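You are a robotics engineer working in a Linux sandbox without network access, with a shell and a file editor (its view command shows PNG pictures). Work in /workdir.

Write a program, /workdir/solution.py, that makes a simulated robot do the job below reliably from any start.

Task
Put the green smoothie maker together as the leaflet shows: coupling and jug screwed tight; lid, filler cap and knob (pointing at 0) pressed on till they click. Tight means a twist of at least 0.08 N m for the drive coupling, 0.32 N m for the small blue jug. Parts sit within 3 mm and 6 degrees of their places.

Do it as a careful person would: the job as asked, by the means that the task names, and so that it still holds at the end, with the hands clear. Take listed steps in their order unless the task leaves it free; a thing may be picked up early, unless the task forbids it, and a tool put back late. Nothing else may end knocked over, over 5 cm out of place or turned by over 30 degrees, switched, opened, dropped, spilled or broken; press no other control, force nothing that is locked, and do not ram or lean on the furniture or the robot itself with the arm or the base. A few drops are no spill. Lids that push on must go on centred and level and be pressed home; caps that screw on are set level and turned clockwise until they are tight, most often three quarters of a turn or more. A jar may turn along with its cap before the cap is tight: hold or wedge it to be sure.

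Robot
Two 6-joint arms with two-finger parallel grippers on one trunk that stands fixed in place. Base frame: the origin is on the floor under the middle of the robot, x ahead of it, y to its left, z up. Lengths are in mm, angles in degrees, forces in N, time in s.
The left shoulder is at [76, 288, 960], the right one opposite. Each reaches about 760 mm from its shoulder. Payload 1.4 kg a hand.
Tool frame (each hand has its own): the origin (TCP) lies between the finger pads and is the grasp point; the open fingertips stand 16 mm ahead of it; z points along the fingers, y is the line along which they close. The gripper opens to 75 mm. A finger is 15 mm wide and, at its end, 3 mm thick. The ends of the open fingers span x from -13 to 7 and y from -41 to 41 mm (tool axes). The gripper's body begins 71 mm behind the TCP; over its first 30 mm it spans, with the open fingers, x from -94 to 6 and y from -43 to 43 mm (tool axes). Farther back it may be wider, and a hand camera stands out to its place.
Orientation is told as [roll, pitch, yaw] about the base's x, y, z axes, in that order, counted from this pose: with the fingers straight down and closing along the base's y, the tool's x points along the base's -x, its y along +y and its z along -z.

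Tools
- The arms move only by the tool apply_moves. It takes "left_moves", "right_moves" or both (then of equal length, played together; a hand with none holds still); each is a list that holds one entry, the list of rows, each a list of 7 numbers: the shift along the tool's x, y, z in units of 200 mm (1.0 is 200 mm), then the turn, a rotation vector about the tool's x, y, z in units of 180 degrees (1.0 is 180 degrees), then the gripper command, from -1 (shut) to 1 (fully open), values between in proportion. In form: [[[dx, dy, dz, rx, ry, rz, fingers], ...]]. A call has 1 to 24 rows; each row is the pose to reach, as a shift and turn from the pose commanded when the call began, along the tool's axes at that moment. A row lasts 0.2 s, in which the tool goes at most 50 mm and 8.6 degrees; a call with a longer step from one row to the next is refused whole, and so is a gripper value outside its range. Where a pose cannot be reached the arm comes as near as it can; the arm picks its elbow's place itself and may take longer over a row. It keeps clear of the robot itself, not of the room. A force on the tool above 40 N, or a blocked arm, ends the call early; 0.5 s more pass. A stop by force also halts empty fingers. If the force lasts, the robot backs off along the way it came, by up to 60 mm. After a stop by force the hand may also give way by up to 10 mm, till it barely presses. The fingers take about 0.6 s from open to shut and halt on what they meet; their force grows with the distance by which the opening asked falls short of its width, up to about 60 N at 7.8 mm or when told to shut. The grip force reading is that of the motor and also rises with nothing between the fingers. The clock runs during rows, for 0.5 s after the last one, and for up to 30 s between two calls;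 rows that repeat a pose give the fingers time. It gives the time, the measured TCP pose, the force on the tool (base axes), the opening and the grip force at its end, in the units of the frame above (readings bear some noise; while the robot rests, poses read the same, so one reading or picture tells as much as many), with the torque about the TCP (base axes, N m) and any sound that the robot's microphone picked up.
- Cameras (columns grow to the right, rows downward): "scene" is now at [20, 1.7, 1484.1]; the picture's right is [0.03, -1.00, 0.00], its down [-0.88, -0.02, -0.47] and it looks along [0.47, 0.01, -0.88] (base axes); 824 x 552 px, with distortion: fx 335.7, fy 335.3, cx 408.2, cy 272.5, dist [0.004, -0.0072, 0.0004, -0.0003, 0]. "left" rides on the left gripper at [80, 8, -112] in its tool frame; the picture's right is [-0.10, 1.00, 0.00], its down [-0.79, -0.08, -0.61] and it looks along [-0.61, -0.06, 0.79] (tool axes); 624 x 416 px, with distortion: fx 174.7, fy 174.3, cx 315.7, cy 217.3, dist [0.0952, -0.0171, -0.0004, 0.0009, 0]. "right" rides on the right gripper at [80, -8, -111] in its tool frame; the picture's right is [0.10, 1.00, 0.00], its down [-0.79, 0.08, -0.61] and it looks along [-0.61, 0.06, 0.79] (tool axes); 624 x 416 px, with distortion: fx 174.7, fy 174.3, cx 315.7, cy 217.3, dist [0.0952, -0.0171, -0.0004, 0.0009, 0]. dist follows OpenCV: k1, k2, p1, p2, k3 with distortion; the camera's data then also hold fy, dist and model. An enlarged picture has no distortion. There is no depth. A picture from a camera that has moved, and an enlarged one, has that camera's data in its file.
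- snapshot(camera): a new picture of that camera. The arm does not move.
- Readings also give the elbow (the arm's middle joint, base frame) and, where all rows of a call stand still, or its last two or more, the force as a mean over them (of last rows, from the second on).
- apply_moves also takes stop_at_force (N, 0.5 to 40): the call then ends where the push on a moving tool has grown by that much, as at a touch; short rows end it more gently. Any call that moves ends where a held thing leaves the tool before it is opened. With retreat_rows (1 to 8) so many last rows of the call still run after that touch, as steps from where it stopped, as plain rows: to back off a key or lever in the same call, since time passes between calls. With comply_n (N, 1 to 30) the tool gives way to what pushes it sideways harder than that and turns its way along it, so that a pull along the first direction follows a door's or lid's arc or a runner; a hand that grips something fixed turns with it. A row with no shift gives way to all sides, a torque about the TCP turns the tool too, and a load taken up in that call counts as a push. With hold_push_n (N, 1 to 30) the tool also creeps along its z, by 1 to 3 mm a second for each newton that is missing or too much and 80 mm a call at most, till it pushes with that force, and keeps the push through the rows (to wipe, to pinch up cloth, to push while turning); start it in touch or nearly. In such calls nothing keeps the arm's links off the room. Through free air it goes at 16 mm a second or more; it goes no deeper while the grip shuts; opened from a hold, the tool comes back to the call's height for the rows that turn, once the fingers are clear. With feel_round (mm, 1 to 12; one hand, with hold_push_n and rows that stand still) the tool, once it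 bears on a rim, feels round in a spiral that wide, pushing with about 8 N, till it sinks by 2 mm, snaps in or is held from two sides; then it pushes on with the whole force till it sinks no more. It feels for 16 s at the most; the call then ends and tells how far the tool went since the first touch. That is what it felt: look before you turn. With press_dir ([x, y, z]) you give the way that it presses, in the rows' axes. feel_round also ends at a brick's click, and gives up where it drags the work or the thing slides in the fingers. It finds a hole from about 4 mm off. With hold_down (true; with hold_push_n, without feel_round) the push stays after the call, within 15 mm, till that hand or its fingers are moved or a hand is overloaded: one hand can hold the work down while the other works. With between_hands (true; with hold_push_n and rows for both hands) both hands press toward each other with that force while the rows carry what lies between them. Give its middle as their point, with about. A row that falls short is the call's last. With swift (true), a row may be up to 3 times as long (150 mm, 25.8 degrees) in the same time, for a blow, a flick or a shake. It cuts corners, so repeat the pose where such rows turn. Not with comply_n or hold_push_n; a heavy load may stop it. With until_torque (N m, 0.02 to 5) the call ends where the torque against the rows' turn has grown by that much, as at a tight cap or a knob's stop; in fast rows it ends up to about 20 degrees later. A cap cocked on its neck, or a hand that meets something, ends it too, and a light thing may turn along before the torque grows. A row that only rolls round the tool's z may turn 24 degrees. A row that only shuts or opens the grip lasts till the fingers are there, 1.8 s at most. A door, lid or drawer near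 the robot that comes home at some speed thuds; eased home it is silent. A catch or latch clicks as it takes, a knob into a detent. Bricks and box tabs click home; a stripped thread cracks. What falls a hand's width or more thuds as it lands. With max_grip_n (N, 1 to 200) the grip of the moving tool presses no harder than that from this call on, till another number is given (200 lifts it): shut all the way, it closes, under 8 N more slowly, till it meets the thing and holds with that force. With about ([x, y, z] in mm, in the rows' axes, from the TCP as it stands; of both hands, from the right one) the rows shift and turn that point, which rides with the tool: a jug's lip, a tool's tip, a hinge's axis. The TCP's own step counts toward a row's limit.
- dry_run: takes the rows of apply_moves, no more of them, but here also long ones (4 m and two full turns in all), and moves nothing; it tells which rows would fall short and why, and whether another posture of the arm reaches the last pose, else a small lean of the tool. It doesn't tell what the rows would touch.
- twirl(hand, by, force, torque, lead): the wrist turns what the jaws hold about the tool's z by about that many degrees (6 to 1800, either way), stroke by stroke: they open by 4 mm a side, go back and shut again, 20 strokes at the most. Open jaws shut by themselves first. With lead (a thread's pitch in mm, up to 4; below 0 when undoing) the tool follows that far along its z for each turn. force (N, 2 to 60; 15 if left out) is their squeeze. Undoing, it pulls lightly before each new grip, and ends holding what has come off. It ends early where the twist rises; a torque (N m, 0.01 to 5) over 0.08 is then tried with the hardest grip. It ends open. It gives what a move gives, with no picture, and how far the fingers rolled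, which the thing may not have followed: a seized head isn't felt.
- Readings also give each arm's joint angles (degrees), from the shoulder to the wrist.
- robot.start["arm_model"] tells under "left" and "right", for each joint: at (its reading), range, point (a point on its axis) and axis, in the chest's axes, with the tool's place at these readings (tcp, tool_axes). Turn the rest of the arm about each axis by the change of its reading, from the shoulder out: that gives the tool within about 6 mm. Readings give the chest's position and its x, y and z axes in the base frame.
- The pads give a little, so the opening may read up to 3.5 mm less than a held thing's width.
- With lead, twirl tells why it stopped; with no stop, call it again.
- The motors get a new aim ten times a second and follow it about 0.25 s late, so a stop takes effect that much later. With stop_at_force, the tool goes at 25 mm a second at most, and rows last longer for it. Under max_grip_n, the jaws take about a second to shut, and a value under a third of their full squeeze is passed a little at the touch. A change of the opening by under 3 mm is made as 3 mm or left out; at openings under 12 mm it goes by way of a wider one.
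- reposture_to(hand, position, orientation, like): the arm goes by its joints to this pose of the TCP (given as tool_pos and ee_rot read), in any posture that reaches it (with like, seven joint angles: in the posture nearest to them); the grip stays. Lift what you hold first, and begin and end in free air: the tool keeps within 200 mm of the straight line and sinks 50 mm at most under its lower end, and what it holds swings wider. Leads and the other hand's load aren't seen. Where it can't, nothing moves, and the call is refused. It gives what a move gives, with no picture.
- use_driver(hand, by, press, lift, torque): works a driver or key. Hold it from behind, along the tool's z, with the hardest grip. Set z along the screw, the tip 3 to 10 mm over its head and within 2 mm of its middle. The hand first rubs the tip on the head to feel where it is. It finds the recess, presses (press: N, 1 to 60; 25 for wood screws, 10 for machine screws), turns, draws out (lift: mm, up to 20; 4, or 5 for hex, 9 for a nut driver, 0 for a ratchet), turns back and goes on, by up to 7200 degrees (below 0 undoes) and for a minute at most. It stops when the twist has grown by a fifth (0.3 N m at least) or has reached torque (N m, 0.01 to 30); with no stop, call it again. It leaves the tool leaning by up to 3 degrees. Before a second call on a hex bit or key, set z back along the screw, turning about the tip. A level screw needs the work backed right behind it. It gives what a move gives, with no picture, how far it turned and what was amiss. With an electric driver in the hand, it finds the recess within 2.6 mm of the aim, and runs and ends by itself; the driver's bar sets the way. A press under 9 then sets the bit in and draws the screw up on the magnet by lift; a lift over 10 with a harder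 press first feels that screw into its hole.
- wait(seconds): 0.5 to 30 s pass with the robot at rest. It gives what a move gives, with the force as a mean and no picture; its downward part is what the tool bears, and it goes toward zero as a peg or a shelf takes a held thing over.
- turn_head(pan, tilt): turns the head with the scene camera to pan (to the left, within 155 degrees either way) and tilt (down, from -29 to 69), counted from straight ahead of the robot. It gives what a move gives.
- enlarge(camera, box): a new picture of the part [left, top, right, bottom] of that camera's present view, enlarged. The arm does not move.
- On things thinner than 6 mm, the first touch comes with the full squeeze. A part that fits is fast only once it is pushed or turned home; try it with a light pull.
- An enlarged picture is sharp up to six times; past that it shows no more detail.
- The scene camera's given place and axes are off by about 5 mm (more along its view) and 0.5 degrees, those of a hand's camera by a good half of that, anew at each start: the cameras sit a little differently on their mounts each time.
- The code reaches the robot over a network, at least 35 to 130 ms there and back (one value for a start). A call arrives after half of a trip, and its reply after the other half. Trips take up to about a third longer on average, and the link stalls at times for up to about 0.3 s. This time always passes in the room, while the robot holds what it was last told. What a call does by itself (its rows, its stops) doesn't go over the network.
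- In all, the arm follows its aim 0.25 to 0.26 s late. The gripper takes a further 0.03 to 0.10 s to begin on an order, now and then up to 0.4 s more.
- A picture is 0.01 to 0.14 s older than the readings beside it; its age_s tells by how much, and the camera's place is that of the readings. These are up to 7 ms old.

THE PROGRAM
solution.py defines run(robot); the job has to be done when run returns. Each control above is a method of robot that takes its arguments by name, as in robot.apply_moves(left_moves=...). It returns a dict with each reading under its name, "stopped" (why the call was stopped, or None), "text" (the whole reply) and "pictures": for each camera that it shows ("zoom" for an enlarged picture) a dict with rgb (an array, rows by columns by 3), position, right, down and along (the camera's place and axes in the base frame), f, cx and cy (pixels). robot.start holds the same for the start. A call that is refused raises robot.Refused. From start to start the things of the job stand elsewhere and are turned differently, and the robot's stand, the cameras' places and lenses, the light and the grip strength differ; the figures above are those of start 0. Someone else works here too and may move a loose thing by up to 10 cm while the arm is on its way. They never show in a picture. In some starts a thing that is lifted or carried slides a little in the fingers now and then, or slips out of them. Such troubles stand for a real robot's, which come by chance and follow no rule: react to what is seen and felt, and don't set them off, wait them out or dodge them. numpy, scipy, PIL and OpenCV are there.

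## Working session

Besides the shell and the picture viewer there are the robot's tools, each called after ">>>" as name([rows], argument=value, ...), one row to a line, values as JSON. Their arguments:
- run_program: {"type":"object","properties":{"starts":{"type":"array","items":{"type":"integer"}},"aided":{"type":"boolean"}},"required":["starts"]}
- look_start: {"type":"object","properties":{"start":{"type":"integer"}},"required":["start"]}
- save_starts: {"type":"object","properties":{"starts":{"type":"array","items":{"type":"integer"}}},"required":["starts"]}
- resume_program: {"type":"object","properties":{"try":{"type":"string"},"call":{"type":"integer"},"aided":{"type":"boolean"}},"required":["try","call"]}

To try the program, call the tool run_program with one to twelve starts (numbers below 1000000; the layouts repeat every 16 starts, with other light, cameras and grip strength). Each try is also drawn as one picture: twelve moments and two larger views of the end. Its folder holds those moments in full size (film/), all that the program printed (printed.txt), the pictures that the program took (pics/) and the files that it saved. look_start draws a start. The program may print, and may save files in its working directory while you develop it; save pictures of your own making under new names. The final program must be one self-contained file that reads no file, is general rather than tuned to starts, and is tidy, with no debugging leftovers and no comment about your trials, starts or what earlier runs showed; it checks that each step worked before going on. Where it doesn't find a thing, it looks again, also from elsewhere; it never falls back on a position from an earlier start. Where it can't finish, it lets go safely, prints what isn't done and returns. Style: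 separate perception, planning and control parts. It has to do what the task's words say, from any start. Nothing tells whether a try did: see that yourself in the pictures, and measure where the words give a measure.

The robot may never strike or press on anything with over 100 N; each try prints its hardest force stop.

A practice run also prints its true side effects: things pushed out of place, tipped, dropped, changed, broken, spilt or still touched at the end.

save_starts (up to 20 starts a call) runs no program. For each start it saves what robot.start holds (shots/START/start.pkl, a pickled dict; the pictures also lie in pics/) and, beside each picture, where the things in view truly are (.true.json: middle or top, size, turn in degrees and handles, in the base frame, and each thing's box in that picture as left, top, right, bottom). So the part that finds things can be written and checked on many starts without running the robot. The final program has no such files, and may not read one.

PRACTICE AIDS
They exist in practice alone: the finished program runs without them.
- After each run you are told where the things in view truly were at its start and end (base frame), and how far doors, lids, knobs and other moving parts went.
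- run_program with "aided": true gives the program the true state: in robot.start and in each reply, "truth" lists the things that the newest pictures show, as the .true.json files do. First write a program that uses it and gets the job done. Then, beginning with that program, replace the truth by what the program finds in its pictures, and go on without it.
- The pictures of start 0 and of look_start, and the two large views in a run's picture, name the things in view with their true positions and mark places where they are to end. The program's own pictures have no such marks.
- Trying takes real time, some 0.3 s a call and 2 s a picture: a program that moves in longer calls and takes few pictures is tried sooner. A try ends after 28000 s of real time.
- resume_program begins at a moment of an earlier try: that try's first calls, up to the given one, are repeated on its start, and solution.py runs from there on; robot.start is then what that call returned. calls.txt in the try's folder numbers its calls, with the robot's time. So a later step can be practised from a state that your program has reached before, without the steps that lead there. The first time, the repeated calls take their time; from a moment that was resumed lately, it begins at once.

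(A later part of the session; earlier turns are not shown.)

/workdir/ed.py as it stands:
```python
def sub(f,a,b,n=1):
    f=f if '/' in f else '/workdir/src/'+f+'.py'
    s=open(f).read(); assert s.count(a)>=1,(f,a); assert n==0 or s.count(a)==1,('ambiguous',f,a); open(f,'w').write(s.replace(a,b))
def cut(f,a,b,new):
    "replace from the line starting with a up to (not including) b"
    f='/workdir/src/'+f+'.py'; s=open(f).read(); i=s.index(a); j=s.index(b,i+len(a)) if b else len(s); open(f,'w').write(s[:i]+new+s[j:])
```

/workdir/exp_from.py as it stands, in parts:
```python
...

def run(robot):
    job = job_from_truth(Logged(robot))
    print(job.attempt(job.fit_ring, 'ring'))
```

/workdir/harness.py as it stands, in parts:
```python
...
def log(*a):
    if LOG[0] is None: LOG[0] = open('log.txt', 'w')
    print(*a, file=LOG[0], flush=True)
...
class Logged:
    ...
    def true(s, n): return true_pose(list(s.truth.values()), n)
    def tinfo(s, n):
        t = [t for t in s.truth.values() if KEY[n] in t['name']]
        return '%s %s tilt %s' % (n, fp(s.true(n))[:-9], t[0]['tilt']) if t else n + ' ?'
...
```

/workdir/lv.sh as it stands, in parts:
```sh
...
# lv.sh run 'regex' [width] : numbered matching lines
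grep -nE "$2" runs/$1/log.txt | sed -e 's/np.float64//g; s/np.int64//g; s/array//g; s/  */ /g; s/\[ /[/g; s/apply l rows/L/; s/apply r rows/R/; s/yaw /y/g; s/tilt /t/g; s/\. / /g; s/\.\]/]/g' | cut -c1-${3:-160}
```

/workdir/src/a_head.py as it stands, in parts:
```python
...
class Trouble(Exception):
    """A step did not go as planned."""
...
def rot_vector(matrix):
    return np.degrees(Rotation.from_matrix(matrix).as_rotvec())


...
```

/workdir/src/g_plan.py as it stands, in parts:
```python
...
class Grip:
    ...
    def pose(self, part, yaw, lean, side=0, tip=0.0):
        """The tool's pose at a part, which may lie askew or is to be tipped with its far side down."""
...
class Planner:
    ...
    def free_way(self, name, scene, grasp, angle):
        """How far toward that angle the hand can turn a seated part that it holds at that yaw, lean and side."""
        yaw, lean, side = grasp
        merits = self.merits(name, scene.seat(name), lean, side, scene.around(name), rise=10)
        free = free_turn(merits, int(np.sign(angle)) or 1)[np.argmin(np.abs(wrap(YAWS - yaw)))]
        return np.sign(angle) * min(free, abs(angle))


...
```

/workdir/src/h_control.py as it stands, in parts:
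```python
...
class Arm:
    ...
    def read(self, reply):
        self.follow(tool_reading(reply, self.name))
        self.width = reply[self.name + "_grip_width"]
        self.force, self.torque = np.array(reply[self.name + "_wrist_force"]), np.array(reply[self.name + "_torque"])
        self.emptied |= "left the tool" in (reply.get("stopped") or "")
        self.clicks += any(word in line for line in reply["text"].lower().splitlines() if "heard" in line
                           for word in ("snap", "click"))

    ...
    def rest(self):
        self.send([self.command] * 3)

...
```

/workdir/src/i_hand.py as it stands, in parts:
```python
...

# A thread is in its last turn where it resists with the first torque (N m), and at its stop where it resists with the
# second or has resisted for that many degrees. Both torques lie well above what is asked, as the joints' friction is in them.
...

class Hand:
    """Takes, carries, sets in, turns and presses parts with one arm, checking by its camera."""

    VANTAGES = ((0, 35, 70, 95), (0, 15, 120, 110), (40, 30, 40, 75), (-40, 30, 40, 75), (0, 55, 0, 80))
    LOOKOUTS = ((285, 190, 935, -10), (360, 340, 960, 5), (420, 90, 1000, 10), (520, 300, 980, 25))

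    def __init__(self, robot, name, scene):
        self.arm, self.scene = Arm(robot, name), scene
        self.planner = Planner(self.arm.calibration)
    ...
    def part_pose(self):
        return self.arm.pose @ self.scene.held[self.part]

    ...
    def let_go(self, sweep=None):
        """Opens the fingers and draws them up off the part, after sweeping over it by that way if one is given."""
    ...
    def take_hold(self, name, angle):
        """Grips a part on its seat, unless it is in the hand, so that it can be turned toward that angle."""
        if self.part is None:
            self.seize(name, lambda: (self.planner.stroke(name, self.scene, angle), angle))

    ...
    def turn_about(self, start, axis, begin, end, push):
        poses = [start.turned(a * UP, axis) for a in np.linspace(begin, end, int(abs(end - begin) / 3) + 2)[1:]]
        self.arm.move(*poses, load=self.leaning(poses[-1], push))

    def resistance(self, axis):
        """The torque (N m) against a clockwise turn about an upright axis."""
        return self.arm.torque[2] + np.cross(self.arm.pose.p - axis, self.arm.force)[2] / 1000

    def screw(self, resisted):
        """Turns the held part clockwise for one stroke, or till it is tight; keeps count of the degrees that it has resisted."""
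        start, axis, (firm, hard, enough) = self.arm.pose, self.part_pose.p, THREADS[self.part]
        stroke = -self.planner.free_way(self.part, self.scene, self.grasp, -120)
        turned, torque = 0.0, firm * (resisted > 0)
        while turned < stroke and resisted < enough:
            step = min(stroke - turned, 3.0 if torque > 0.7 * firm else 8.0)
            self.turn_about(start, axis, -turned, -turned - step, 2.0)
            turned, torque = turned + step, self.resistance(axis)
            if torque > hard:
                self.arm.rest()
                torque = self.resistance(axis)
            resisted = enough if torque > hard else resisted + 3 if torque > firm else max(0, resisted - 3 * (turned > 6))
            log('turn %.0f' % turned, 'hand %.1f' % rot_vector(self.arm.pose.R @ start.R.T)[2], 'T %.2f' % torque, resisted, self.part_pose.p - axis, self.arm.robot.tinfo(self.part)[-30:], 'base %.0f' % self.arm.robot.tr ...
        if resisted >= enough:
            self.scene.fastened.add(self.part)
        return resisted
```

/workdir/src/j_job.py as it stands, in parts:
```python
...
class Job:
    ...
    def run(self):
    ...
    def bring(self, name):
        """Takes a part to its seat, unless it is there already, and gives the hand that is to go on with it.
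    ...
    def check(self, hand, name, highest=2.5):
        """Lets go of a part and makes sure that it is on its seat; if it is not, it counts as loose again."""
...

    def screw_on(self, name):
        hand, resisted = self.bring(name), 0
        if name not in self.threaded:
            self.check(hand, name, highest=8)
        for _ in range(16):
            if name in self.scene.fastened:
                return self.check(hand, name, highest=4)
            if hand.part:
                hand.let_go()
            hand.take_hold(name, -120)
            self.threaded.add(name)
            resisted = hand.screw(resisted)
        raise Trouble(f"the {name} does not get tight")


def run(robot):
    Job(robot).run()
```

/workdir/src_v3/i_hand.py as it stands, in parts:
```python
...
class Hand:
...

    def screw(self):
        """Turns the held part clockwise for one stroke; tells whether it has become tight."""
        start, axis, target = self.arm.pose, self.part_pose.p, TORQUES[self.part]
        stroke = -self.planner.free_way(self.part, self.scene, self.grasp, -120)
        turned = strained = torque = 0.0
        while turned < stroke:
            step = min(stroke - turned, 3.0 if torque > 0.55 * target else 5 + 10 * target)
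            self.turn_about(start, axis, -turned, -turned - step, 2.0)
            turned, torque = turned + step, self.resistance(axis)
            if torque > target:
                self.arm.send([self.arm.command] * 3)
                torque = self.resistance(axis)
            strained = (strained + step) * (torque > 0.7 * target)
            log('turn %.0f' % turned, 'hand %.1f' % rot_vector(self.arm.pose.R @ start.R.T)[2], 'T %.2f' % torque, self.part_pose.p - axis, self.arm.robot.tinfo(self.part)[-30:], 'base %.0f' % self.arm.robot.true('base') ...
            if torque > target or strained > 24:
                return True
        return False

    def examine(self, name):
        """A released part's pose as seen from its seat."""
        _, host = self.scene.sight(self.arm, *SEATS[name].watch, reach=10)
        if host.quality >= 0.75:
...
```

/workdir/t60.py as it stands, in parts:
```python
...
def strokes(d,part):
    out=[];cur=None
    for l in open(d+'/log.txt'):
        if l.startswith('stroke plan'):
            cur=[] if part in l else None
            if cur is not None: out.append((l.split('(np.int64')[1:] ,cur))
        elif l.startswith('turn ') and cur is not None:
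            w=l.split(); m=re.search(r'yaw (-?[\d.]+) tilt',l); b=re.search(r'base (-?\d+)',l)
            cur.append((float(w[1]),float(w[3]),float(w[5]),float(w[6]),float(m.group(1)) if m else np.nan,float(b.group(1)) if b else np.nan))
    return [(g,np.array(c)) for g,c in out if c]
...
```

```bash
cd /workdir; n=$(grep -n "DONE coupling" runs/031_start145/log.txt | cut -d: -f1); sed -n $((n-62)),$((n))p runs/031_start145/log.txt | sed -e 's/np.float64//g; s/np.int64//g; s/array//g; s/  */ /g; s/\[ /[/g; s/apply l rows/L/; s/apply r rows/R/' | cut -c1-150; grep "stroke plan coup" runs/031_start145/log.txt
```

```text
 #235 t287.6 L 24 p[492.6 18.1 872.4] F[2.7 -1. -0.4] T[0.0, 0.04, -0.04] w46.2/0 
 #236 t290.5 L 11 p[509.2 5.8 874.5] F[1.3 -1. 0.3] T[0.0, -0.02, -0.02] w46.2/0 
look base [515.4 -0.2 740. ] yaw -176.5 tilt 0.1 q 0.96 424 moved [0.5 -0.5 -0.1] true base [512.5 0.9 740. ] yaw -177.0 tilt 0
 #238 t291.7 L 1 p[508.6 6.7 862.5] F[-2.5 1.8 0.1] T[0.0, 0.0, 0.0] w46.2/0 
look base [515.2 0.2 739.7] yaw -176.6 tilt 0.2 q 0.96 379 moved [-0.2 0.4 -0.3] true base [512.5 0.9 740. ] yaw -177.0 tilt 0
 #240 t293.0 L 2 p[510.8 7.7 851.4] F[0.9 -1.6 1.1] T[-0.03, 0.03, 0.02] w46.2/0 
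 #241 t293.8 L 1 p[511.6 5.7 849.3] F[0.6 0. 0.7] T[-0.01, 0.02, -0.02] w46.2/0 
 #242 t294.6 L 1 p[508.6 7.8 844.5] F[-3.1 3.6 0.6] T[-0.02, -0.03, -0.05] w46.2/0 
 #243 t295.4 L 1 p[512.6 7. 846.5] F[1.2 -0.1 0.4] T[-0.02, 0.01, 0.03] w46.2/0 
 #244 t296.2 L 1 p[511.4 6.4 844.8] F[0.5 -0.7 0.8] T[0.0, 0.0, 0.0] w46.2/0 
reach coupling [0.1 -0.1 -1.9]
 #245 t297.3 apply {'max_grip_n': 200} l rows 1 p[511.5 6.4 844.8] F[-0.8 0.9 1.1] T[-0.26, -0.09, 0.01] w27.6/57 
look base [514.8 0.4 740.1] yaw -176.4 tilt 0.3 q 0.86 302 moved [-0.4 0.2 0.5] true base [512.5 0.9 740. ] yaw -177.0 tilt 0
 #247 t298.8 L 3 p[511.9 8.1 843.7] F[1.8 -1.4 3. ] T[-0.22, -0.03, 0.0] w27.6/57 
turn 8 hand -7.4 T 0.01 0 [-0.5 0.1 -0.1] 2. 1. 833.] yaw -91.0 tilt 0 base -177
 #248 t300.1 L 3 p[512.1 8.4 843.4] F[1.5 -0.4 2.7] T[-0.23, -0.06, 0.05] w27.6/56 
turn 16 hand -15.1 T 0.05 0 [-0.5 0.1 0. ] 2. 1. 833.] yaw -99.0 tilt 0 base -177
 #249 t301.3 L 3 p[512.3 8.7 843. ] F[-1.8 -0.6 1.9] T[-0.19, -0.03, 0.02] w27.6/57 
turn 24 hand -23.5 T 0.02 0 [-0.4 0.1 -0.1] . 1. 833.] yaw -107.0 tilt 0 base -177
 #250 t302.6 L 3 p[512.6 9.1 843.3] F[2.6 -1.2 2.3] T[-0.1, 0.16, 0.06] w27.6/57 
turn 32 hand -31.0 T 0.06 0 [-0.2 0.2 0.4] . 1. 833.] yaw -115.0 tilt 0 base -177
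 #251 t303.8 L 3 p[512.7 9.2 842.9] F[-1.5 0.7 3.1] T[-0.21, -0.19, 0.15] w27.4/57 
turn 40 hand -38.9 T 0.15 0 [-0.3 0. 0.1] . 1. 833.] yaw -123.0 tilt 0 base -177
 #252 t305.0 L 3 p[512.8 9.5 843.3] F[2.3 -2.5 2.3] T[-0.04, 0.28, 0.18] w27.4/57 
turn 48 hand -46.6 T 0.19 0 [-0.4 0. 0.4] . 1. 833.] yaw -131.0 tilt 0 base -177
 #253 t306.0 L 2 p[512.9 9.8 843. ] F[1.1 -1.5 2.4] T[-0.07, 0.04, 0.19] w27.4/57 
turn 51 hand -49.5 T 0.19 0 [-0.3 0.2 0.1] . 1. 833.] yaw -134.0 tilt 0 base -177
 #254 t307.0 L 2 p[513. 9.8 843. ] F[-1.4 0.4 0.9] T[-0.06, -0.03, 0.22] w27.4/57 
turn 54 hand -52.3 T 0.22 3 [-0.3 0.1 -0. ] . 1. 833.] yaw -137.0 tilt 0 base -177
 #255 t308.1 L 2 p[513. 9.9 843. ] F[0. -0.7 -0.4] T[-0.07, -0.02, 0.19] w27.4/57 
turn 57 hand -54.9 T 0.19 0 [-0.4 0.1 -0. ] . 1. 833.] yaw -140.0 tilt 0 base -177
 #256 t309.1 L 2 p[513.3 9.9 843.2] F[-0.8 0.6 -0.1] T[-0.09, -0.02, 0.19] w27.4/57 
turn 60 hand -58.2 T 0.19 0 [-0.2 0. 0. ] . 1. 833.] yaw -143.0 tilt 0 base -177
 #257 t310.1 L 2 p[513.2 10. 843.1] F[0.6 0.8 -0.2] T[-0.2, 0.08, 0.26] w27.4/57 
turn 63 hand -60.5 T 0.26 3 [-0.3 0.1 -0.2] . 1. 833.] yaw -145.0 tilt 0 base -177
 #258 t311.1 L 2 p[513.3 10.2 843.3] F[-0.7 0.5 -0.2] T[-0.18, 0.13, 0.22] w27.4/57 
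turn 66 hand -63.7 T 0.22 0 [-0.4 0.2 -0.2] . 1. 833.] yaw -149.0 tilt 0 base -177
 #259 t312.1 L 2 p[513.6 10.3 843.7] F[0.1 -0.5 1.4] T[0.0, 0.08, 0.21] w27.4/57 
turn 69 hand -67.3 T 0.21 0 [-0.2 0.2 -0.1] . 1. 833.] yaw -153.0 tilt 0 base -177
 #260 t313.2 L 2 p[513.6 10.4 843.5] F[-0.9 0.4 1. ] T[-0.04, 0.23, 0.27] w27.4/57 
turn 72 hand -69.8 T 0.27 3 [-0.3 0.3 -0.4] . 1. 833.] yaw -155.0 tilt 0 base -177
 #261 t314.3 L 2 p[514. 10.5 843.6] F[-3.2 2.1 1.2] T[-0.14, -0.07, 0.28] w27.4/57 
turn 75 hand -73.4 T 0.28 6 [-0. 0.3 -0.6] . 1. 833.] yaw -159.0 tilt 0 base -177
 #262 t315.3 L 2 p[513.9 10.1 844.3] F[0.8 -1.8 -0.2] T[-0.15, -0.08, 0.16] w27.2/57 
turn 78 hand -76.4 T 0.16 3 [-0.3 -0.1 -0.2] . 1. 833.] yaw -162.0 tilt 0 base -177
 #263 t316.3 L 2 p[514.1 10.4 844. ] F[-2.4 1.4 1.1] T[-0.13, 0.05, 0.27] w27.2/57 
turn 81 hand -79.2 T 0.27 6 [-0.1 0.1 -0.7] . 1. 833.] yaw -165.0 tilt 0 base -177
 #264 t317.4 L 2 p[514.3 10.5 844.5] F[-0.9 0.1 -0.3] T[-0.09, 0.17, 0.22] w27.2/57 
turn 84 hand -82.1 T 0.22 9 [-0.1 0.2 -0.4] . 1. 833.] yaw -168.0 tilt 0 base -177
 #265 t318.4 L 2 p[514.4 10.5 844.8] F[-0.5 -0.7 -0.1] T[-0.05, 0.0, 0.17] w27.2/57 
turn 87 hand -85.3 T 0.17 6 [-0.1 0.1 -0.4] . 1. 833.] yaw -171.0 tilt 0 base -177
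 #266 t319.4 L 2 p[514.7 10.6 844.9] F[-4.6 0.7 1.4] T[-0.27, -0.15, 0.32] w27.2/57 
turn 90 hand -88.3 T 0.34 9 [0. 0.3 -0.7] . 1. 833.] yaw -174.0 tilt 0 base -177
 #267 t320.4 L 2 p[514.9 10.5 845.3] F[-2.6 0. 1.3] T[-0.07, -0.01, 0.24] w27.2/57 
turn 93 hand -91.5 T 0.25 12 [0. 0.1 -0.6] . 1. 833.] yaw -177.0 tilt 0 base -177
 #268 t321.2 L 1 p[514.5 9.3 845.7] F[-2.7 1.2 -0.2] T[-0.08, -0.5, 0.07] w27.2/57 
 #269 t322.3 L 1 p[514.3 8.8 846.1] F[0.1 -0.3 -0.2] T[0.02, -0.03, -0.01] w46.2/0 
 #270 t323.5 L 3 p[513.7 9.4 866.2] F[-1.7 1.4 -1.3] T[0.01, -0.02, 0.0] w46.2/0 
 #272 t324.4 L 1 p[514. 9.6 866.4] F[-0.3 -0.5 0.2] T[-0.01, -0.03, 0.03] w46.2/0 
look base [516.1 0.7 740.2] yaw -176.4 tilt 0.2 q 0.95 411 moved [1.3 0.3 0.1] true base [512.5 0.9 740. ] yaw -177.0 tilt 0
look coupling [515.9 1.6 833.6] yaw -89.7 tilt 0.0 q 0.85 146 moved [0.1 0.4 -1.1] true coupling [512. 1. 833.] yaw -177.0 tilt 0
examine coupling [0.1 -0.6 1.2] yaw 86.7 tilt 0.2 coupling [512. 1. 833.] yaw -177.0 tilt 0 base [512.5 0.9 740. ] yaw -177.0 tilt 0
DONE coupling
stroke plan coupling (np.float64(152.87061551525755), (np.int64(25), np.int64(35), 0))
stroke plan coupling (np.float64(155.15402615611325), (np.int64(25), np.int64(35), 0))
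stroke plan coupling (np.float64(155.57592536588933), (np.int64(25), np.int64(35), 0))
stroke plan coupling (np.float64(154.4000452498519), (np.int64(25), np.int64(35), 0))
```

```bash
cd /workdir; cat > t61.py <<'E'
from t60 import *
wrap=lambda a:(a+180)%360-180
for part in ('jug','coupling'):
  for d in sorted(glob.glob('runs/03[15]_start*')):
    S=strokes(d,part)
    if not S: continue
    L=open(d+'/log.txt').read().split('\n')
    i=next(i for i,l in enumerate(L) if l.startswith('stroke plan '+part))
    ex=[l for l in L[:i] if l.startswith('examine '+part)][-1]
    y=re.findall(r'yaw (-?[\d.]+) tilt',ex); y0=float(y[-2])-float(y[-1])
    a=np.concatenate([s[:,4]-s[:,5] for g,s in S]); b=np.concatenate([s[:,5] for g,s in S]); T=np.concatenate([s[:,2] for g,s in S])
    tot=-np.cumsum(wrap(np.diff(np.r_[y0,a])))
    reach=[float(re.findall(r'\[(.*?)\]',l)[0].split()[2]) for l in L[i:] if l.startswith('reach '+part)]
    print(part,d[5:8],d[-3:],' '.join('%d:%.2f'%(x,t) for x,t in zip(tot[-9:],T[-9:])),'base',wrap(b[-1]-b[0]), 'reach',min(reach),max(reach))
E
python3 t61.py
```

```text
jug 031 145 234:0.16 242:0.26 250:0.09 257:0.61 259:0.49 262:0.59 264:0.74 267:0.80 270:0.72 base 0.0 reach 1.2 3.1
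jug 031 146 256:0.39 258:0.43 261:0.40 263:0.55 266:0.56 269:0.58 271:0.68 271:0.74 271:0.75 base -2.0 reach -0.2 1.5
jug 031 147 231:0.21 239:0.18 246:0.20 253:0.50 256:0.46 258:0.46 260:0.67 263:0.64 266:0.72 base 0.0 reach -0.4 1.0
jug 031 148 230:0.05 239:0.12 246:0.23 253:0.55 256:0.49 258:0.49 261:0.62 263:0.66 266:0.55 base 0.0 reach -0.8 1.0
jug 031 150 250:0.24 258:0.42 259:0.42 263:0.48 265:0.47 268:0.63 271:0.59 271:0.77 270:0.79 base -4.0 reach -0.3 1.7
jug 031 151 251:0.33 254:0.47 256:0.61 257:0.55 258:0.39 260:0.45 263:0.56 266:0.55 269:0.61 base -1.0 reach -0.1 6.3
jug 031 154 232:0.15 240:0.16 248:0.27 254:0.51 257:0.58 260:0.53 262:0.60 264:0.51 267:0.72 base 0.0 reach -0.8 1.3
jug 031 156 236:0.11 244:0.21 250:0.29 258:0.55 261:0.51 263:0.73 266:0.58 269:0.68 271:0.72 base 0.0 reach -0.8 1.4
jug 031 159 243:0.05 251:0.25 257:0.42 259:0.58 262:0.65 265:0.66 267:0.74 269:0.65 271:0.79 base -1.0 reach -4.6 1.2
jug 035 160 249:0.32 251:0.38 254:0.39 257:0.49 259:0.53 262:0.53 264:0.61 267:0.57 269:0.52 base 0.0 reach -1.0 0.0
jug 035 162 243:0.21 250:0.34 252:0.43 255:0.47 257:0.67 260:0.55 263:0.65 265:0.70 268:0.72 base 0.0 reach -1.4 1.1
jug 035 163 253:0.32 256:0.56 258:0.56 260:0.41 263:0.60 265:0.79 267:0.52 270:0.71 271:0.78 base 0.0 reach -0.2 1.1
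jug 035 164 239:0.08 250:0.21 257:0.39 260:0.48 262:0.50 265:0.49 268:0.60 271:0.58 272:0.93 base 0.0 reach -1.5 1.8
jug 035 165 242:0.18 249:0.42 252:0.35 255:0.56 257:0.59 260:0.62 261:0.73 264:0.58 267:0.78 base -1.0 reach 0.4 1.4
jug 035 167 248:0.28 252:0.45 256:0.39 259:0.38 262:0.54 264:0.55 267:0.56 270:0.51 271:0.75 base 0.0 reach -2.2 0.6
jug 035 168 237:0.00 245:0.05 251:0.22 259:0.58 261:0.59 263:0.72 266:0.77 269:0.75 271:0.83 base 0.0 reach -1.0 0.1
jug 035 171 236:0.19 244:0.09 251:0.32 254:0.48 256:0.54 259:0.59 261:0.62 264:0.72 266:0.68 base 0.0 reach -1.6 -0.7
jug 035 173 246:0.41 249:0.18 256:0.41 259:0.47 261:0.50 264:0.58 267:0.56 269:0.54 270:0.87 base -1.0 reach -2.7 1.8
jug 035 174 235:0.08 242:0.21 250:0.26 256:0.47 259:0.55 262:0.65 264:0.68 266:0.69 269:0.58 base 0.0 reach -0.8 0.2
jug 035 175 233:0.18 241:0.24 248:0.25 255:0.47 258:0.62 260:0.66 263:0.62 265:0.74 268:0.73 base 0.0 reach -0.7 -0.4
coupling 031 144 664:0.03 672:0.04 680:0.03 688:0.05 696:0.05 703:0.05 711:0.15 718:0.15 721:0.65 base -2.0 reach -1.2 2.2
coupling 031 145 430:0.21 432:0.27 436:0.28 439:0.16 442:0.27 445:0.22 448:0.17 451:0.34 454:0.25 base 0.0 reach -1.9 0.0
coupling 031 146 675:0.06 684:0.02 691:0.05 700:0.06 707:0.12 715:0.17 718:0.19 721:0.21 721:0.43 base 0.0 reach -0.3 1.5
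coupling 031 147 665:-0.00 673:0.03 681:0.03 689:0.05 697:0.08 705:0.07 712:0.10 720:0.27 720:0.40 base 0.0 reach -1.4 0.6
coupling 031 148 666:0.02 674:0.02 682:0.01 690:0.02 698:0.08 705:0.07 713:0.17 716:0.11 719:0.42 base 0.0 reach 0.5 5.3
coupling 031 149 674:0.04 682:0.03 690:0.03 698:0.13 706:0.05 713:0.15 720:0.27 720:0.31 720:0.61 base 8.0 reach -2.3 2.6
coupling 031 150 667:0.02 675:0.05 683:0.03 691:0.00 699:0.06 706:0.13 714:0.14 721:0.31 721:0.60 base 0.0 reach -3.3 1.0
coupling 031 151 676:0.04 684:0.04 692:0.05 700:0.07 707:0.10 715:0.10 720:0.08 720:0.24 720:0.57 base 0.0 reach -2.8 2.7
coupling 031 154 677:0.01 686:0.05 694:0.04 701:0.11 709:0.11 717:0.14 720:0.05 721:0.28 721:0.43 base 0.0 reach -0.0 2.0
coupling 031 156 675:-0.00 683:-0.00 691:0.03 698:0.08 706:0.08 713:0.17 716:0.17 719:0.10 720:0.38 base 0.0 reach 0.0 1.7
coupling 031 159 673:0.03 681:0.03 689:0.04 697:0.07 705:0.19 707:0.12 712:0.16 719:0.19 720:0.47 base -1.0 reach -2.4 1.1
coupling 035 160 664:0.05 672:0.06 680:0.00 688:0.03 696:0.05 703:0.07 711:0.08 719:0.18 720:0.50 base -3.0 reach -0.6 2.4
coupling 035 162 25:0.16 28:0.16 31:0.14 39:0.22 42:0.22 45:0.26 48:0.28 51:0.32 54:0.28 base 0.0 reach -1.6 -1.6
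coupling 035 163 672:-0.01 680:0.04 688:-0.01 696:0.07 704:0.06 711:0.16 714:0.10 719:0.13 720:0.55 base 0.0 reach -0.6 1.1
coupling 035 164 671:0.06 676:0.08 684:0.03 692:0.09 700:0.11 708:0.12 716:0.16 719:0.08 720:0.57 base -5.0 reach -0.5 4.8
coupling 035 165 663:0.11 671:0.06 680:0.06 688:0.02 696:0.05 703:0.12 711:0.12 720:0.10 721:0.52 base 3.0 reach -3.1 3.0
coupling 035 167 683:0.01 691:0.07 699:0.10 707:0.13 715:0.18 718:0.17 721:0.14 721:0.33 721:0.53 base -2.0 reach -0.6 4.5
coupling 035 168 672:0.05 680:0.07 688:0.02 696:0.06 703:0.13 711:0.14 718:0.15 721:0.36 721:0.62 base 0.0 reach -3.4 2.4
coupling 035 171 685:0.08 693:0.08 700:0.09 708:0.13 716:0.14 719:0.34 719:0.25 719:0.25 719:0.29 base 0.0 reach -2.9 1.5
coupling 035 173 702:0.25 705:0.20 708:0.19 711:0.27 712:0.25 714:0.09 720:0.13 721:0.25 721:0.49 base 0.0 reach -2.7 -0.9
coupling 035 174 679:0.04 687:0.09 694:0.05 702:0.08 710:0.16 712:0.07 720:0.13 721:0.25 721:0.56 base 0.0 reach -1.1 1.2
coupling 035 175 668:0.08 676:0.02 684:0.03 692:0.05 700:-0.01 707:0.11 715:0.13 720:0.31 719:0.49 base -1.0 reach -1.6 1.2
```

```bash
cd /workdir; python3 - <<'E'
from ed import *
cut('i_hand','# A thread is in its last turn','class Hand','''# A thread is near its end where it resists with the first torque (N m), and at its stop where it resists with the second.
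# Both lie well above what is asked, as the joints' friction is in them.
THREADS = {"coupling": (0.22, 0.36), "jug": (0.45, 0.8)}


''')
cut('i_hand','    def screw(self, resisted):',None,'''    def screw(self):
        """Turns the held part clockwise for one stroke; gives the angle at which it stopped, or infinity if it ran free.

        Where the fingers or the base give way first, a firm resistance over four steps counts as a stop too.
        """
        start, axis, (firm, hard) = self.arm.pose, self.part_pose.p, THREADS[self.part]
        stroke = -self.planner.free_way(self.part, self.scene, self.grasp, -120)
        turned, torque, resisted = 0.0, firm, 0
        while turned < stroke:
            step = min(stroke - turned, 3.0 if torque > 0.7 * firm else 8.0)
            self.turn_about(start, axis, -turned, -turned - step, 2.0)
            turned, torque = turned + step, self.resistance(axis)
            if torque > hard:
                self.arm.rest()
                torque = self.resistance(axis)
            resisted = resisted + 1 if torque > firm else max(0, resisted - 1)
            log('turn %.0f' % turned, 'hand %.1f' % rot_vector(self.arm.pose.R @ start.R.T)[2], 'T %.2f' % torque, resisted, self.part_pose.p - axis, self.arm.robot.tinfo(self.part)[-30:], 'base %.0f' % self.arm.robot.true('base').yaw if self.arm.robot.true('base') else '')  # dev
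            if torque > hard or resisted == 4:
                return turned
        return np.inf
''')
cut('j_job','    def screw_on(self, name):','def run(robot)','''    def screw_on(self, name):
        """Turns a part until it stops. It is tight if it stops again at once in a new grip, since fingers may also jam."""
        hand, stop = self.bring(name), np.inf
        if name not in self.threaded:
            self.check(hand, name, highest=8)
        for _ in range(20):
            if name in self.scene.fastened:
                return self.check(hand, name, highest=4)
            if hand.part:
                hand.let_go()
            hand.take_hold(name, -120)
            self.threaded.add(name)
            before, stop = stop, hand.screw()
            if np.isfinite(before) and stop < 23:
                self.scene.fastened.add(name)
        raise Trouble(f"the {name} does not get tight")


''')
E
grep -n "plan\|lanes\|TROUBLE\|find knob" runs/035_start169/log.txt | sed -e 's/np.float64//g; s/np.int64//g; s/array//g; s/  */ /g' | cut -c1-170 | head -30; grep -n "reach\|TROUBLE\|DONE\|plan cap" runs/035_start173/log.txt | sed -e 's/np.float64//g; s/np.int64//g; s/array//g; s/  */ /g' | cut -c1-170| tail -28
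```

```text
9:lanes ring [(174, 15)]
13:find knob [455. 318.] [452.2 312.5 742.4] yaw 55.9 tilt 0.0 q 0.92 true knob [455. 320. 744.] yaw 55.0 tilt 0
14:lanes knob [((84.0), (16.666666666666668))]
66:plan knob -inf ((-100), (-45), 0) -40.1976753661603
74:lanes ring [(174, 15)]
77:find knob [452.2 312.5] [452.1 312.5 742.5] yaw 55.8 tilt 0.1 q 0.88 true knob [455. 320. 744.] yaw 55.0 tilt 0
78:lanes knob [((84.0), (16.666666666666668))]
79:plan stop knob [452. 258. 744.] -inf ((85), (15), 0) -180
80:plan stop knob [488. 270. 744.] -inf ((90), (15), 0) -180
81:plan stop knob [512. 282. 744.] -inf ((90), (15), 0) -180
82:plan stop knob [476. 246. 744.] -inf ((85), (15), 0) -180
83:plan stop knob [452. 234. 744.] -inf ((85), (15), 0) -180
84:plan stop knob [512. 258. 744.] -inf ((90), (15), 0) -180
85:plan stop knob [500. 234. 744.] -inf ((85), (15), 0) -180
86:plan stop knob [476. 222. 744.] -inf ((85), (15), 0) -180
87:plan stop knob [452. 210. 744.] -inf ((85), (15), 0) -180
88:plan stop knob [524. 234. 744.] -inf ((70), (-5), 0) -180
89:plan stop knob [500. 210. 744.] -inf ((85), (15), 0) -180
90:plan stop knob [476. 198. 744.] -inf ((85), (15), 0) -180
91:plan stop knob [524. 210. 744.] -inf ((85), (15), 0) -180
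92:plan stop knob [452. 186. 744.] -inf ((80), (15), 0) -180
93:plan stop knob [500. 186. 744.] -inf ((85), (15), 0) -180
94:plan stop knob [524. 186. 744.] -inf ((85), (15), 0) -180
95:TROUBLE knob the knob and its seat are not both within reach
102:lanes ring [(174, 15)]
105:find knob [452.1 312.5] [452. 312.4 742.7] yaw 55.7 tilt 0.1 q 0.93 true knob [455. 320. 744.] yaw 55.0 tilt 0
106:lanes knob [((84.0), (16.666666666666668))]
107:plan knob -inf ((-95), (-30), 0) -40.88854364869184
114:lanes ring [(174, 15)]
117:find knob [452. 312.4] [452.1 312.5 742.5] yaw 55.9 tilt 0.1 q 0.90 true knob [455. 320. 744.] yaw 55.0 tilt 0
1062:reach jug [-1.9 -0. -2.7]
1094:DONE jug
1104:reach lid [0.7 0.1 0.8]
1141:DONE lid
1142:plan cap 0.1297719639886632 ((0), (45), 0) 24.786315250210293
1155:reach cap [-6.4 -9.9 -0.6]
1156:TROUBLE cap the fingers do not get down to the cap
1163:plan cap -0.06095796407231946 ((0), (50), 0) 19.233247225053958
1175:reach cap [-10.2 -8.7 -3. ]
1176:TROUBLE cap the fingers do not get down to the cap
1187:plan cap -0.06095830756711562 ((0), (50), 0) 23.052131487305303
1198:reach cap [ -9.9 -11.6 -3.6]
1199:TROUBLE cap the fingers do not get down to the cap
1206:plan cap -0.06095802782923876 ((0), (50), 0) 24.289183965638244
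1218:reach cap [-10.7 -9. -4.1]
1219:TROUBLE cap the fingers do not get down to the cap
1226:plan cap -0.06095799494724341 ((0), (50), 0) 13.668457731033584
1237:reach cap [-11.1 -11.6 -1.6]
1238:TROUBLE cap the fingers do not get down to the cap
1248:plan cap -0.060959541641884885 ((0), (50), 0) 22.96431136647206
1261:reach cap [-9.2 -9.6 -4. ]
1262:TROUBLE cap the fingers do not get down to the cap
1269:plan cap -0.060958901178490565 ((0), (50), 0) 13.525405331089786
1280:reach cap [-10.6 -10.3 -3.9]
1281:TROUBLE cap the fingers do not get down to the cap
1288:plan cap -0.060959066985706745 ((0), (50), 0) 13.559624195426807
1300:reach cap [-11. -10.6 -3.9]
1301:TROUBLE cap the fingers do not get down to the cap
```

```bash
cd /workdir; sed -n 1142,1176p runs/035_start173/log.txt | sed -e 's/np.float64//g; s/np.int64//g; s/array//g; s/  */ /g; s/\[ /[/g; s/apply l rows/L/; s/apply r rows/R/' | cut -c1-190; grep "^cal" runs/035_start173/log.txt | tail -3;  ls runs/035_start173/dbg | grep cap | head; n=$(grep -n "TROUBLE cap" runs/035_start160/log.txt | cut -d: -f1); sed -n $((n-16)),$((n+18))p runs/035_start160/log.txt | sed -e 's/np.float64//g; s/np.int64//g; s/array//g; s/  */ /g; s/\[ /[/g; s/apply l rows/L/; s/apply r rows/R/' | cut -c1-150
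```

```text
plan cap 0.1297719639886632 ((0), (45), 0) 24.786315250210293
 #814 t895.3 R 24 p[506. -304. 933.9] F[-0.7 0.2 1.4] T[-0.02, 0.02, 0.0] w62.5/0 
 #815 t897.7 R 9 p[475.7 -309.1 808.1] F[-0.9 0.2 0.6] T[-0.01, 0.01, -0.03] w62.5/0 
look cap [491.8 -301.6 743.6] yaw 4.8 tilt 1.0 q 0.91 148 moved [-10.1 -4.4 -0.4] true cap [493. -298. 744.] yaw -94.0 tilt 0
 #817 t898.7 R 1 p[480.6 -305.2 789.2] F[-0.4 -0.6 1.4] T[0.02, 0.06, 0.0] w62.5/0 
look cap [491.4 -300.6 744.1] yaw 4.8 tilt 0.9 q 0.92 151 moved [-0.4 1. 0.5] true cap [493. -298. 744.] yaw -94.0 tilt 0
 #819 t900.1 R 4 p[482.5 -306.6 770.4] F[0.2 -0.1 -0.3] T[-0.01, 0.03, 0.0] w62.5/0 
 #820 t900.9 R 1 p[479.2 -308.8 766.7] F[0.4 -0.3 1.2] T[0.02, 0.05, -0.05] w62.5/0 
 #821 t901.6 R 1 p[485.5 -300.7 762.4] F[-1.2 1.1 1.8] T[-0.01, 0.04, -0.03] w62.5/0 
 #822 t902.4 R 1 p[488.2 -299.1 763.5] F[-0.2 0.4 0.9] T[0.01, 0.0, 0.0] w62.5/0 
 #823 t903.2 R 1 p[488.6 -298.1 761.4] F[-1.6 0.2 0. ] T[-0.01, 0.01, 0.01] w62.5/0 
 #824 t903.9 R 1 p[492. -298.2 764.4] F[1.5 0.1 -1.4] T[0.0, 0.0, -0.02] w62.5/0 
 #825 t904.7 R 1 p[483.3 -308.2 762.5] F[0.4 0.4 -0.6] T[0.02, 0.01, -0.01] w62.5/0 
reach cap [-6.4 -9.9 -0.6]
TROUBLE cap the fingers do not get down to the cap
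 #826 t905.9 R 3 p[477.2 -315. 791.6] F[0.2 0.2 -0.4] T[0.0, -0.03, -0.03] w62.5/0 
 #827 t911.3 R 24 p[253.4 -432.2 990.6] F[0. 0.6 0. ] T[-0.01, -0.03, 0.01] w62.5/0 
 #828 t912.4 R 3 p[226. -428.4 1011.9] F[-0.3 -0.5 -0.8] T[0.02, -0.03, 0.0] w62.5/0 
 #829 t913.5 turn_ {'pan': 0, 'tilt': 57} 
find base [521.1 13.8] [524.6 15.2 737.3] yaw -178.7 tilt 0.1 q 0.81 true base [515.5 13.6 740. ] yaw -179.0 tilt 0
find cap [491.4 -300.6] [501.7 -300.9 742.9] yaw 0.2 tilt 0.1 q 1.00 true cap [492. -301. 744.] yaw -89.0 tilt 0
plan cap -0.06095796407231946 ((0), (50), 0) 19.233247225053958
 #834 t923.4 R 24 p[459.3 -342.4 820.3] F[0. -1.1 0.7] T[0.0, 0.05, 0.03] w62.5/0 
 #835 t924.9 R 5 p[473.2 -308.2 803.9] F[-0.3 0.6 0.1] T[0.0, 0.03, 0.0] w62.5/0 
look cap [491.6 -302.7 744.2] yaw 0.2 tilt 0.7 q 0.93 151 moved [-10.1 -1.8 0.2] true cap [492. -301. 744.] yaw -89.0 tilt 0
 #837 t925.8 R 1 p[477. -308.6 783.2] F[-1.6 1.1 0.5] T[0.01, 0.03, 0.05] w62.5/0 
look cap [491.2 -302.9 744.5] yaw 0.2 tilt 0.8 q 0.94 154 moved [-0.4 -0.2 0.3] true cap [492. -301. 744.] yaw -89.0 tilt 0
 #839 t927.3 R 4 p[481.5 -309.2 766.9] F[-0.4 -0.3 1.7] T[-0.02, 0.08, -0.02] w62.5/0 
 #840 t928.1 R 1 p[479.9 -311.3 765.9] F[0.2 0.1 0.5] T[0.0, 0.04, -0.01] w62.5/0 
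 #841 t928.8 R 1 p[484.1 -303.1 759.5] F[0.6 -0.5 0.1] T[0.01, 0.04, 0.01] w62.5/0 
 #842 t929.6 R 1 p[487.7 -300.8 761.3] F[-0.7 -0.9 0.3] T[-0.02, 0.0, -0.02] w62.5/0 
 #843 t930.4 R 1 p[489.8 -300.9 762.5] F[-0.1 0.6 1. ] T[0.0, 0.0, -0.04] w62.5/0 
 #844 t931.1 R 1 p[479.3 -309.3 759. ] F[1.1 -0.5 -0.3] T[-0.01, -0.02, 0.02] w62.5/0 
reach cap [-10.2 -8.7 -3. ]
TROUBLE cap the fingers do not get down to the cap
cal [ 0.   0.6  0.4 -2.8 -0.6  2.3 -0.2 -0.  -0.   0.2] [514.9  14.7 740. ] yaw -178.3 tilt 0.0 [1.  1.1 1. ]
cal [-0.   0.7 -0.4 -4.2  0.9 -0.1 -0.1 -0.1 -0.   2.1] [516.8  13.  740. ] yaw -178.1 tilt 0.0 [0.9 0.8 0.4 1.  1.1 0.8 0.8 0.3]
cal [-0.   0.7 -0.4 -4.2  0.9 -0.1 -0.2 -0.1 -0.   2. ] [516.5  12.9 740. ] yaw -178.2 tilt 0.0 [0.9 0.8 0.4 1.1 1.2 0.7 0.7 0.6 0.5]
004_findcap.jpg
004_findcap.pkl
027_findcap.jpg
027_findcap.pkl
040_findcap.jpg
040_findcap.pkl
152_findcap.jpg
152_findcap.pkl
185_cap.jpg
185_cap.pkl
look lid [459.3 4. 996. ] yaw 38.2 tilt 0.1 q 0.86 249 moved [-0.8 0.9 -0.1] true lid [453. 1. 996.] yaw 2.0 tilt 0
look cap [458.9 3.5 1020.1] yaw 31.5 tilt 0.5 q 0.91 117 moved [-0.5 -0.5 1.6] true cap [453. 0. 1020.] yaw -2.0 tilt 0
examine cap [-0.7 -0.1 1.6] yaw -6.7 tilt 0.4 cap [453. 0. 1020.] yaw -2.0 tilt 0 base [453.4 0.3 740. ] yaw -149.0 tilt 0
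stroke plan cap ((55.742103182026355), ((35), (35), 0))
 #969 t1081.5 R 5 p[443.3 -7.2 1063.7] F[-1.3 -1.4 -1.9] T[0.03, -0.06, 0.01] w62.1/0 
look cap [459.5 3.1 1020.1] yaw 31.5 tilt 0.9 q 1.00 117 moved [0.6 -0.4 0.1] true cap [453. 0. 1020.] yaw -2.0 tilt 0
 #971 t1082.7 R 1 p[443.6 -7.4 1054.2] F[1.8 1.3 1.4] T[-0.04, -0.02, 0.01] w62.1/0 
look cap [459.4 2.8 1020.8] yaw 31.5 tilt 0.6 q 0.95 118 moved [-0.1 -0.3 0.6] true cap [453. 0. 1020.] yaw -2.0 tilt 0
 #973 t1084.2 R 2 p[442.5 -9.2 1034.3] F[0.2 0.7 -0.8] T[0.02, -0.01, -0.02] w62.1/0 
 #974 t1085.0 R 1 p[441.5 -8.2 1034.6] F[1.3 0.6 0.3] T[0.02, 0.0, 0.01] w62.1/0 
 #975 t1085.9 R 1 p[447.4 -4.1 1044.1] F[-1.5 0.8 -0.8] T[-0.02, 0.03, -0.03] w62.1/0 
 #976 t1086.8 R 1 p[448.4 -1.9 1046.6] F[-0.4 0. -1.5] T[-0.01, 0.01, 0.0] w62.1/0 
 #977 t1087.7 R 1 p[451. -0.1 1051.5] F[1.4 0.2 0.1] T[-0.01, -0.02, 0.02] w62.1/0 
 #978 t1088.5 R 1 p[449.5 -0.8 1050.2] F[2.4 0.9 1.5] T[0.0, 0.04, 0.01] w62.1/0 
 #979 t1089.4 R 1 p[443.1 -6. 1044.5] F[0.8 0.3 1.1] T[-0.01, -0.01, -0.01] w62.1/0 
reach cap [-6.1 -5.1 -5.1]
TROUBLE cap the fingers do not get down to the cap
 #980 t1094.6 R 24 p[306.9 -439.1 1086.8] F[-0.1 1. -1.8] T[0.02, -0.04, -0.01] w62.1/0 right hand out of reach, approached as far as the arm can: row
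 #981 t1095.5 repos {'hand': 'right', 'position': [306.9, -439.1, 1086.8], 'orientation': [-8.7, -10.8, 3.9], 'like': [-23.8, 3.2, 0.0, 76.0, 87.2, 92
 #982 t1097.5 R 7 p[227.1 -431.9 1000.5] F[0.5 -0.6 0.9] T[-0.02, 0.02, -0.01] w62.1/0 
 #983 t1098.6 turn_ {'pan': 0, 'tilt': 57} 
find base [463.3 2.7] [455.9 -9.3 730.9] yaw -149.6 tilt 0.3 q 0.00 true base [453.4 0.3 740. ] yaw -149.0 tilt 0
find base [398. -60.] [455.8 -9.5 731.9] yaw -149.7 tilt 0.5 q 0.00 true base [453.4 0.3 740. ] yaw -149.0 tilt 0
find base [659. 567.] [584.6 471.7 739.5] yaw 61.2 tilt 0.1 q 0.00 true base [453.4 0.3 740. ] yaw -149.0 tilt 0
stroke plan cap ((55.74242058772994), ((35), (35), 0))
 #989 t1113.3 R 24 p[464.2 -70.3 1097.3] F[-2. -1.7 -2.4] T[-0.01, 0.0, -0.02] w62.1/0 
 #990 t1115.3 R 7 p[447.8 -0.7 1077.4] F[1.9 1.4 1.1] T[-0.03, -0.01, 0.0] w62.1/0 
look cap [459.8 2.7 1021.1] yaw 31.5 tilt 1.1 q 0.99 119 moved [0.4 -0.1 0.3] true cap [453. 1. 1020.] yaw 24.0 tilt 0
 #992 t1117.0 R 4 p[449.1 -1.8 1050.4] F[2.1 1.6 1.8] T[-0.01, 0.02, 0.0] w62.1/0 
 #993 t1117.8 R 1 p[449.2 -1.8 1049.2] F[-2.2 -0.8 -1.6] T[-0.01, -0.01, 0.01] w62.1/0 
 #994 t1118.7 R 1 p[448.6 -1.4 1049.9] F[0.5 -0.6 -0.3] T[0.02, 0.0, 0.01] w62.1/0 
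reach cap [-1.2 -0.2 -0. ]
 #995 t1120.2 apply {'max_grip_n': 200} r rows 1 p[448.8 -1.7 1049.7] F[0.4 -0.4 0. ] T[0.01, -0.01, 0.0] w41.7/60 
look cap [459.4 3.2 1020.3] yaw 31.5 tilt 0.5 q 0.91 102 moved [-0.4 0.5 -0.7] true cap [453. 1. 1020.] yaw 24.0 tilt 0
 #997 t1121.7 R 3 p[448.7 -2.1 1047.4] F[2.1 -0.6 10.8] T[-0.04, 0.03, 0.0] w41.7/59 
```

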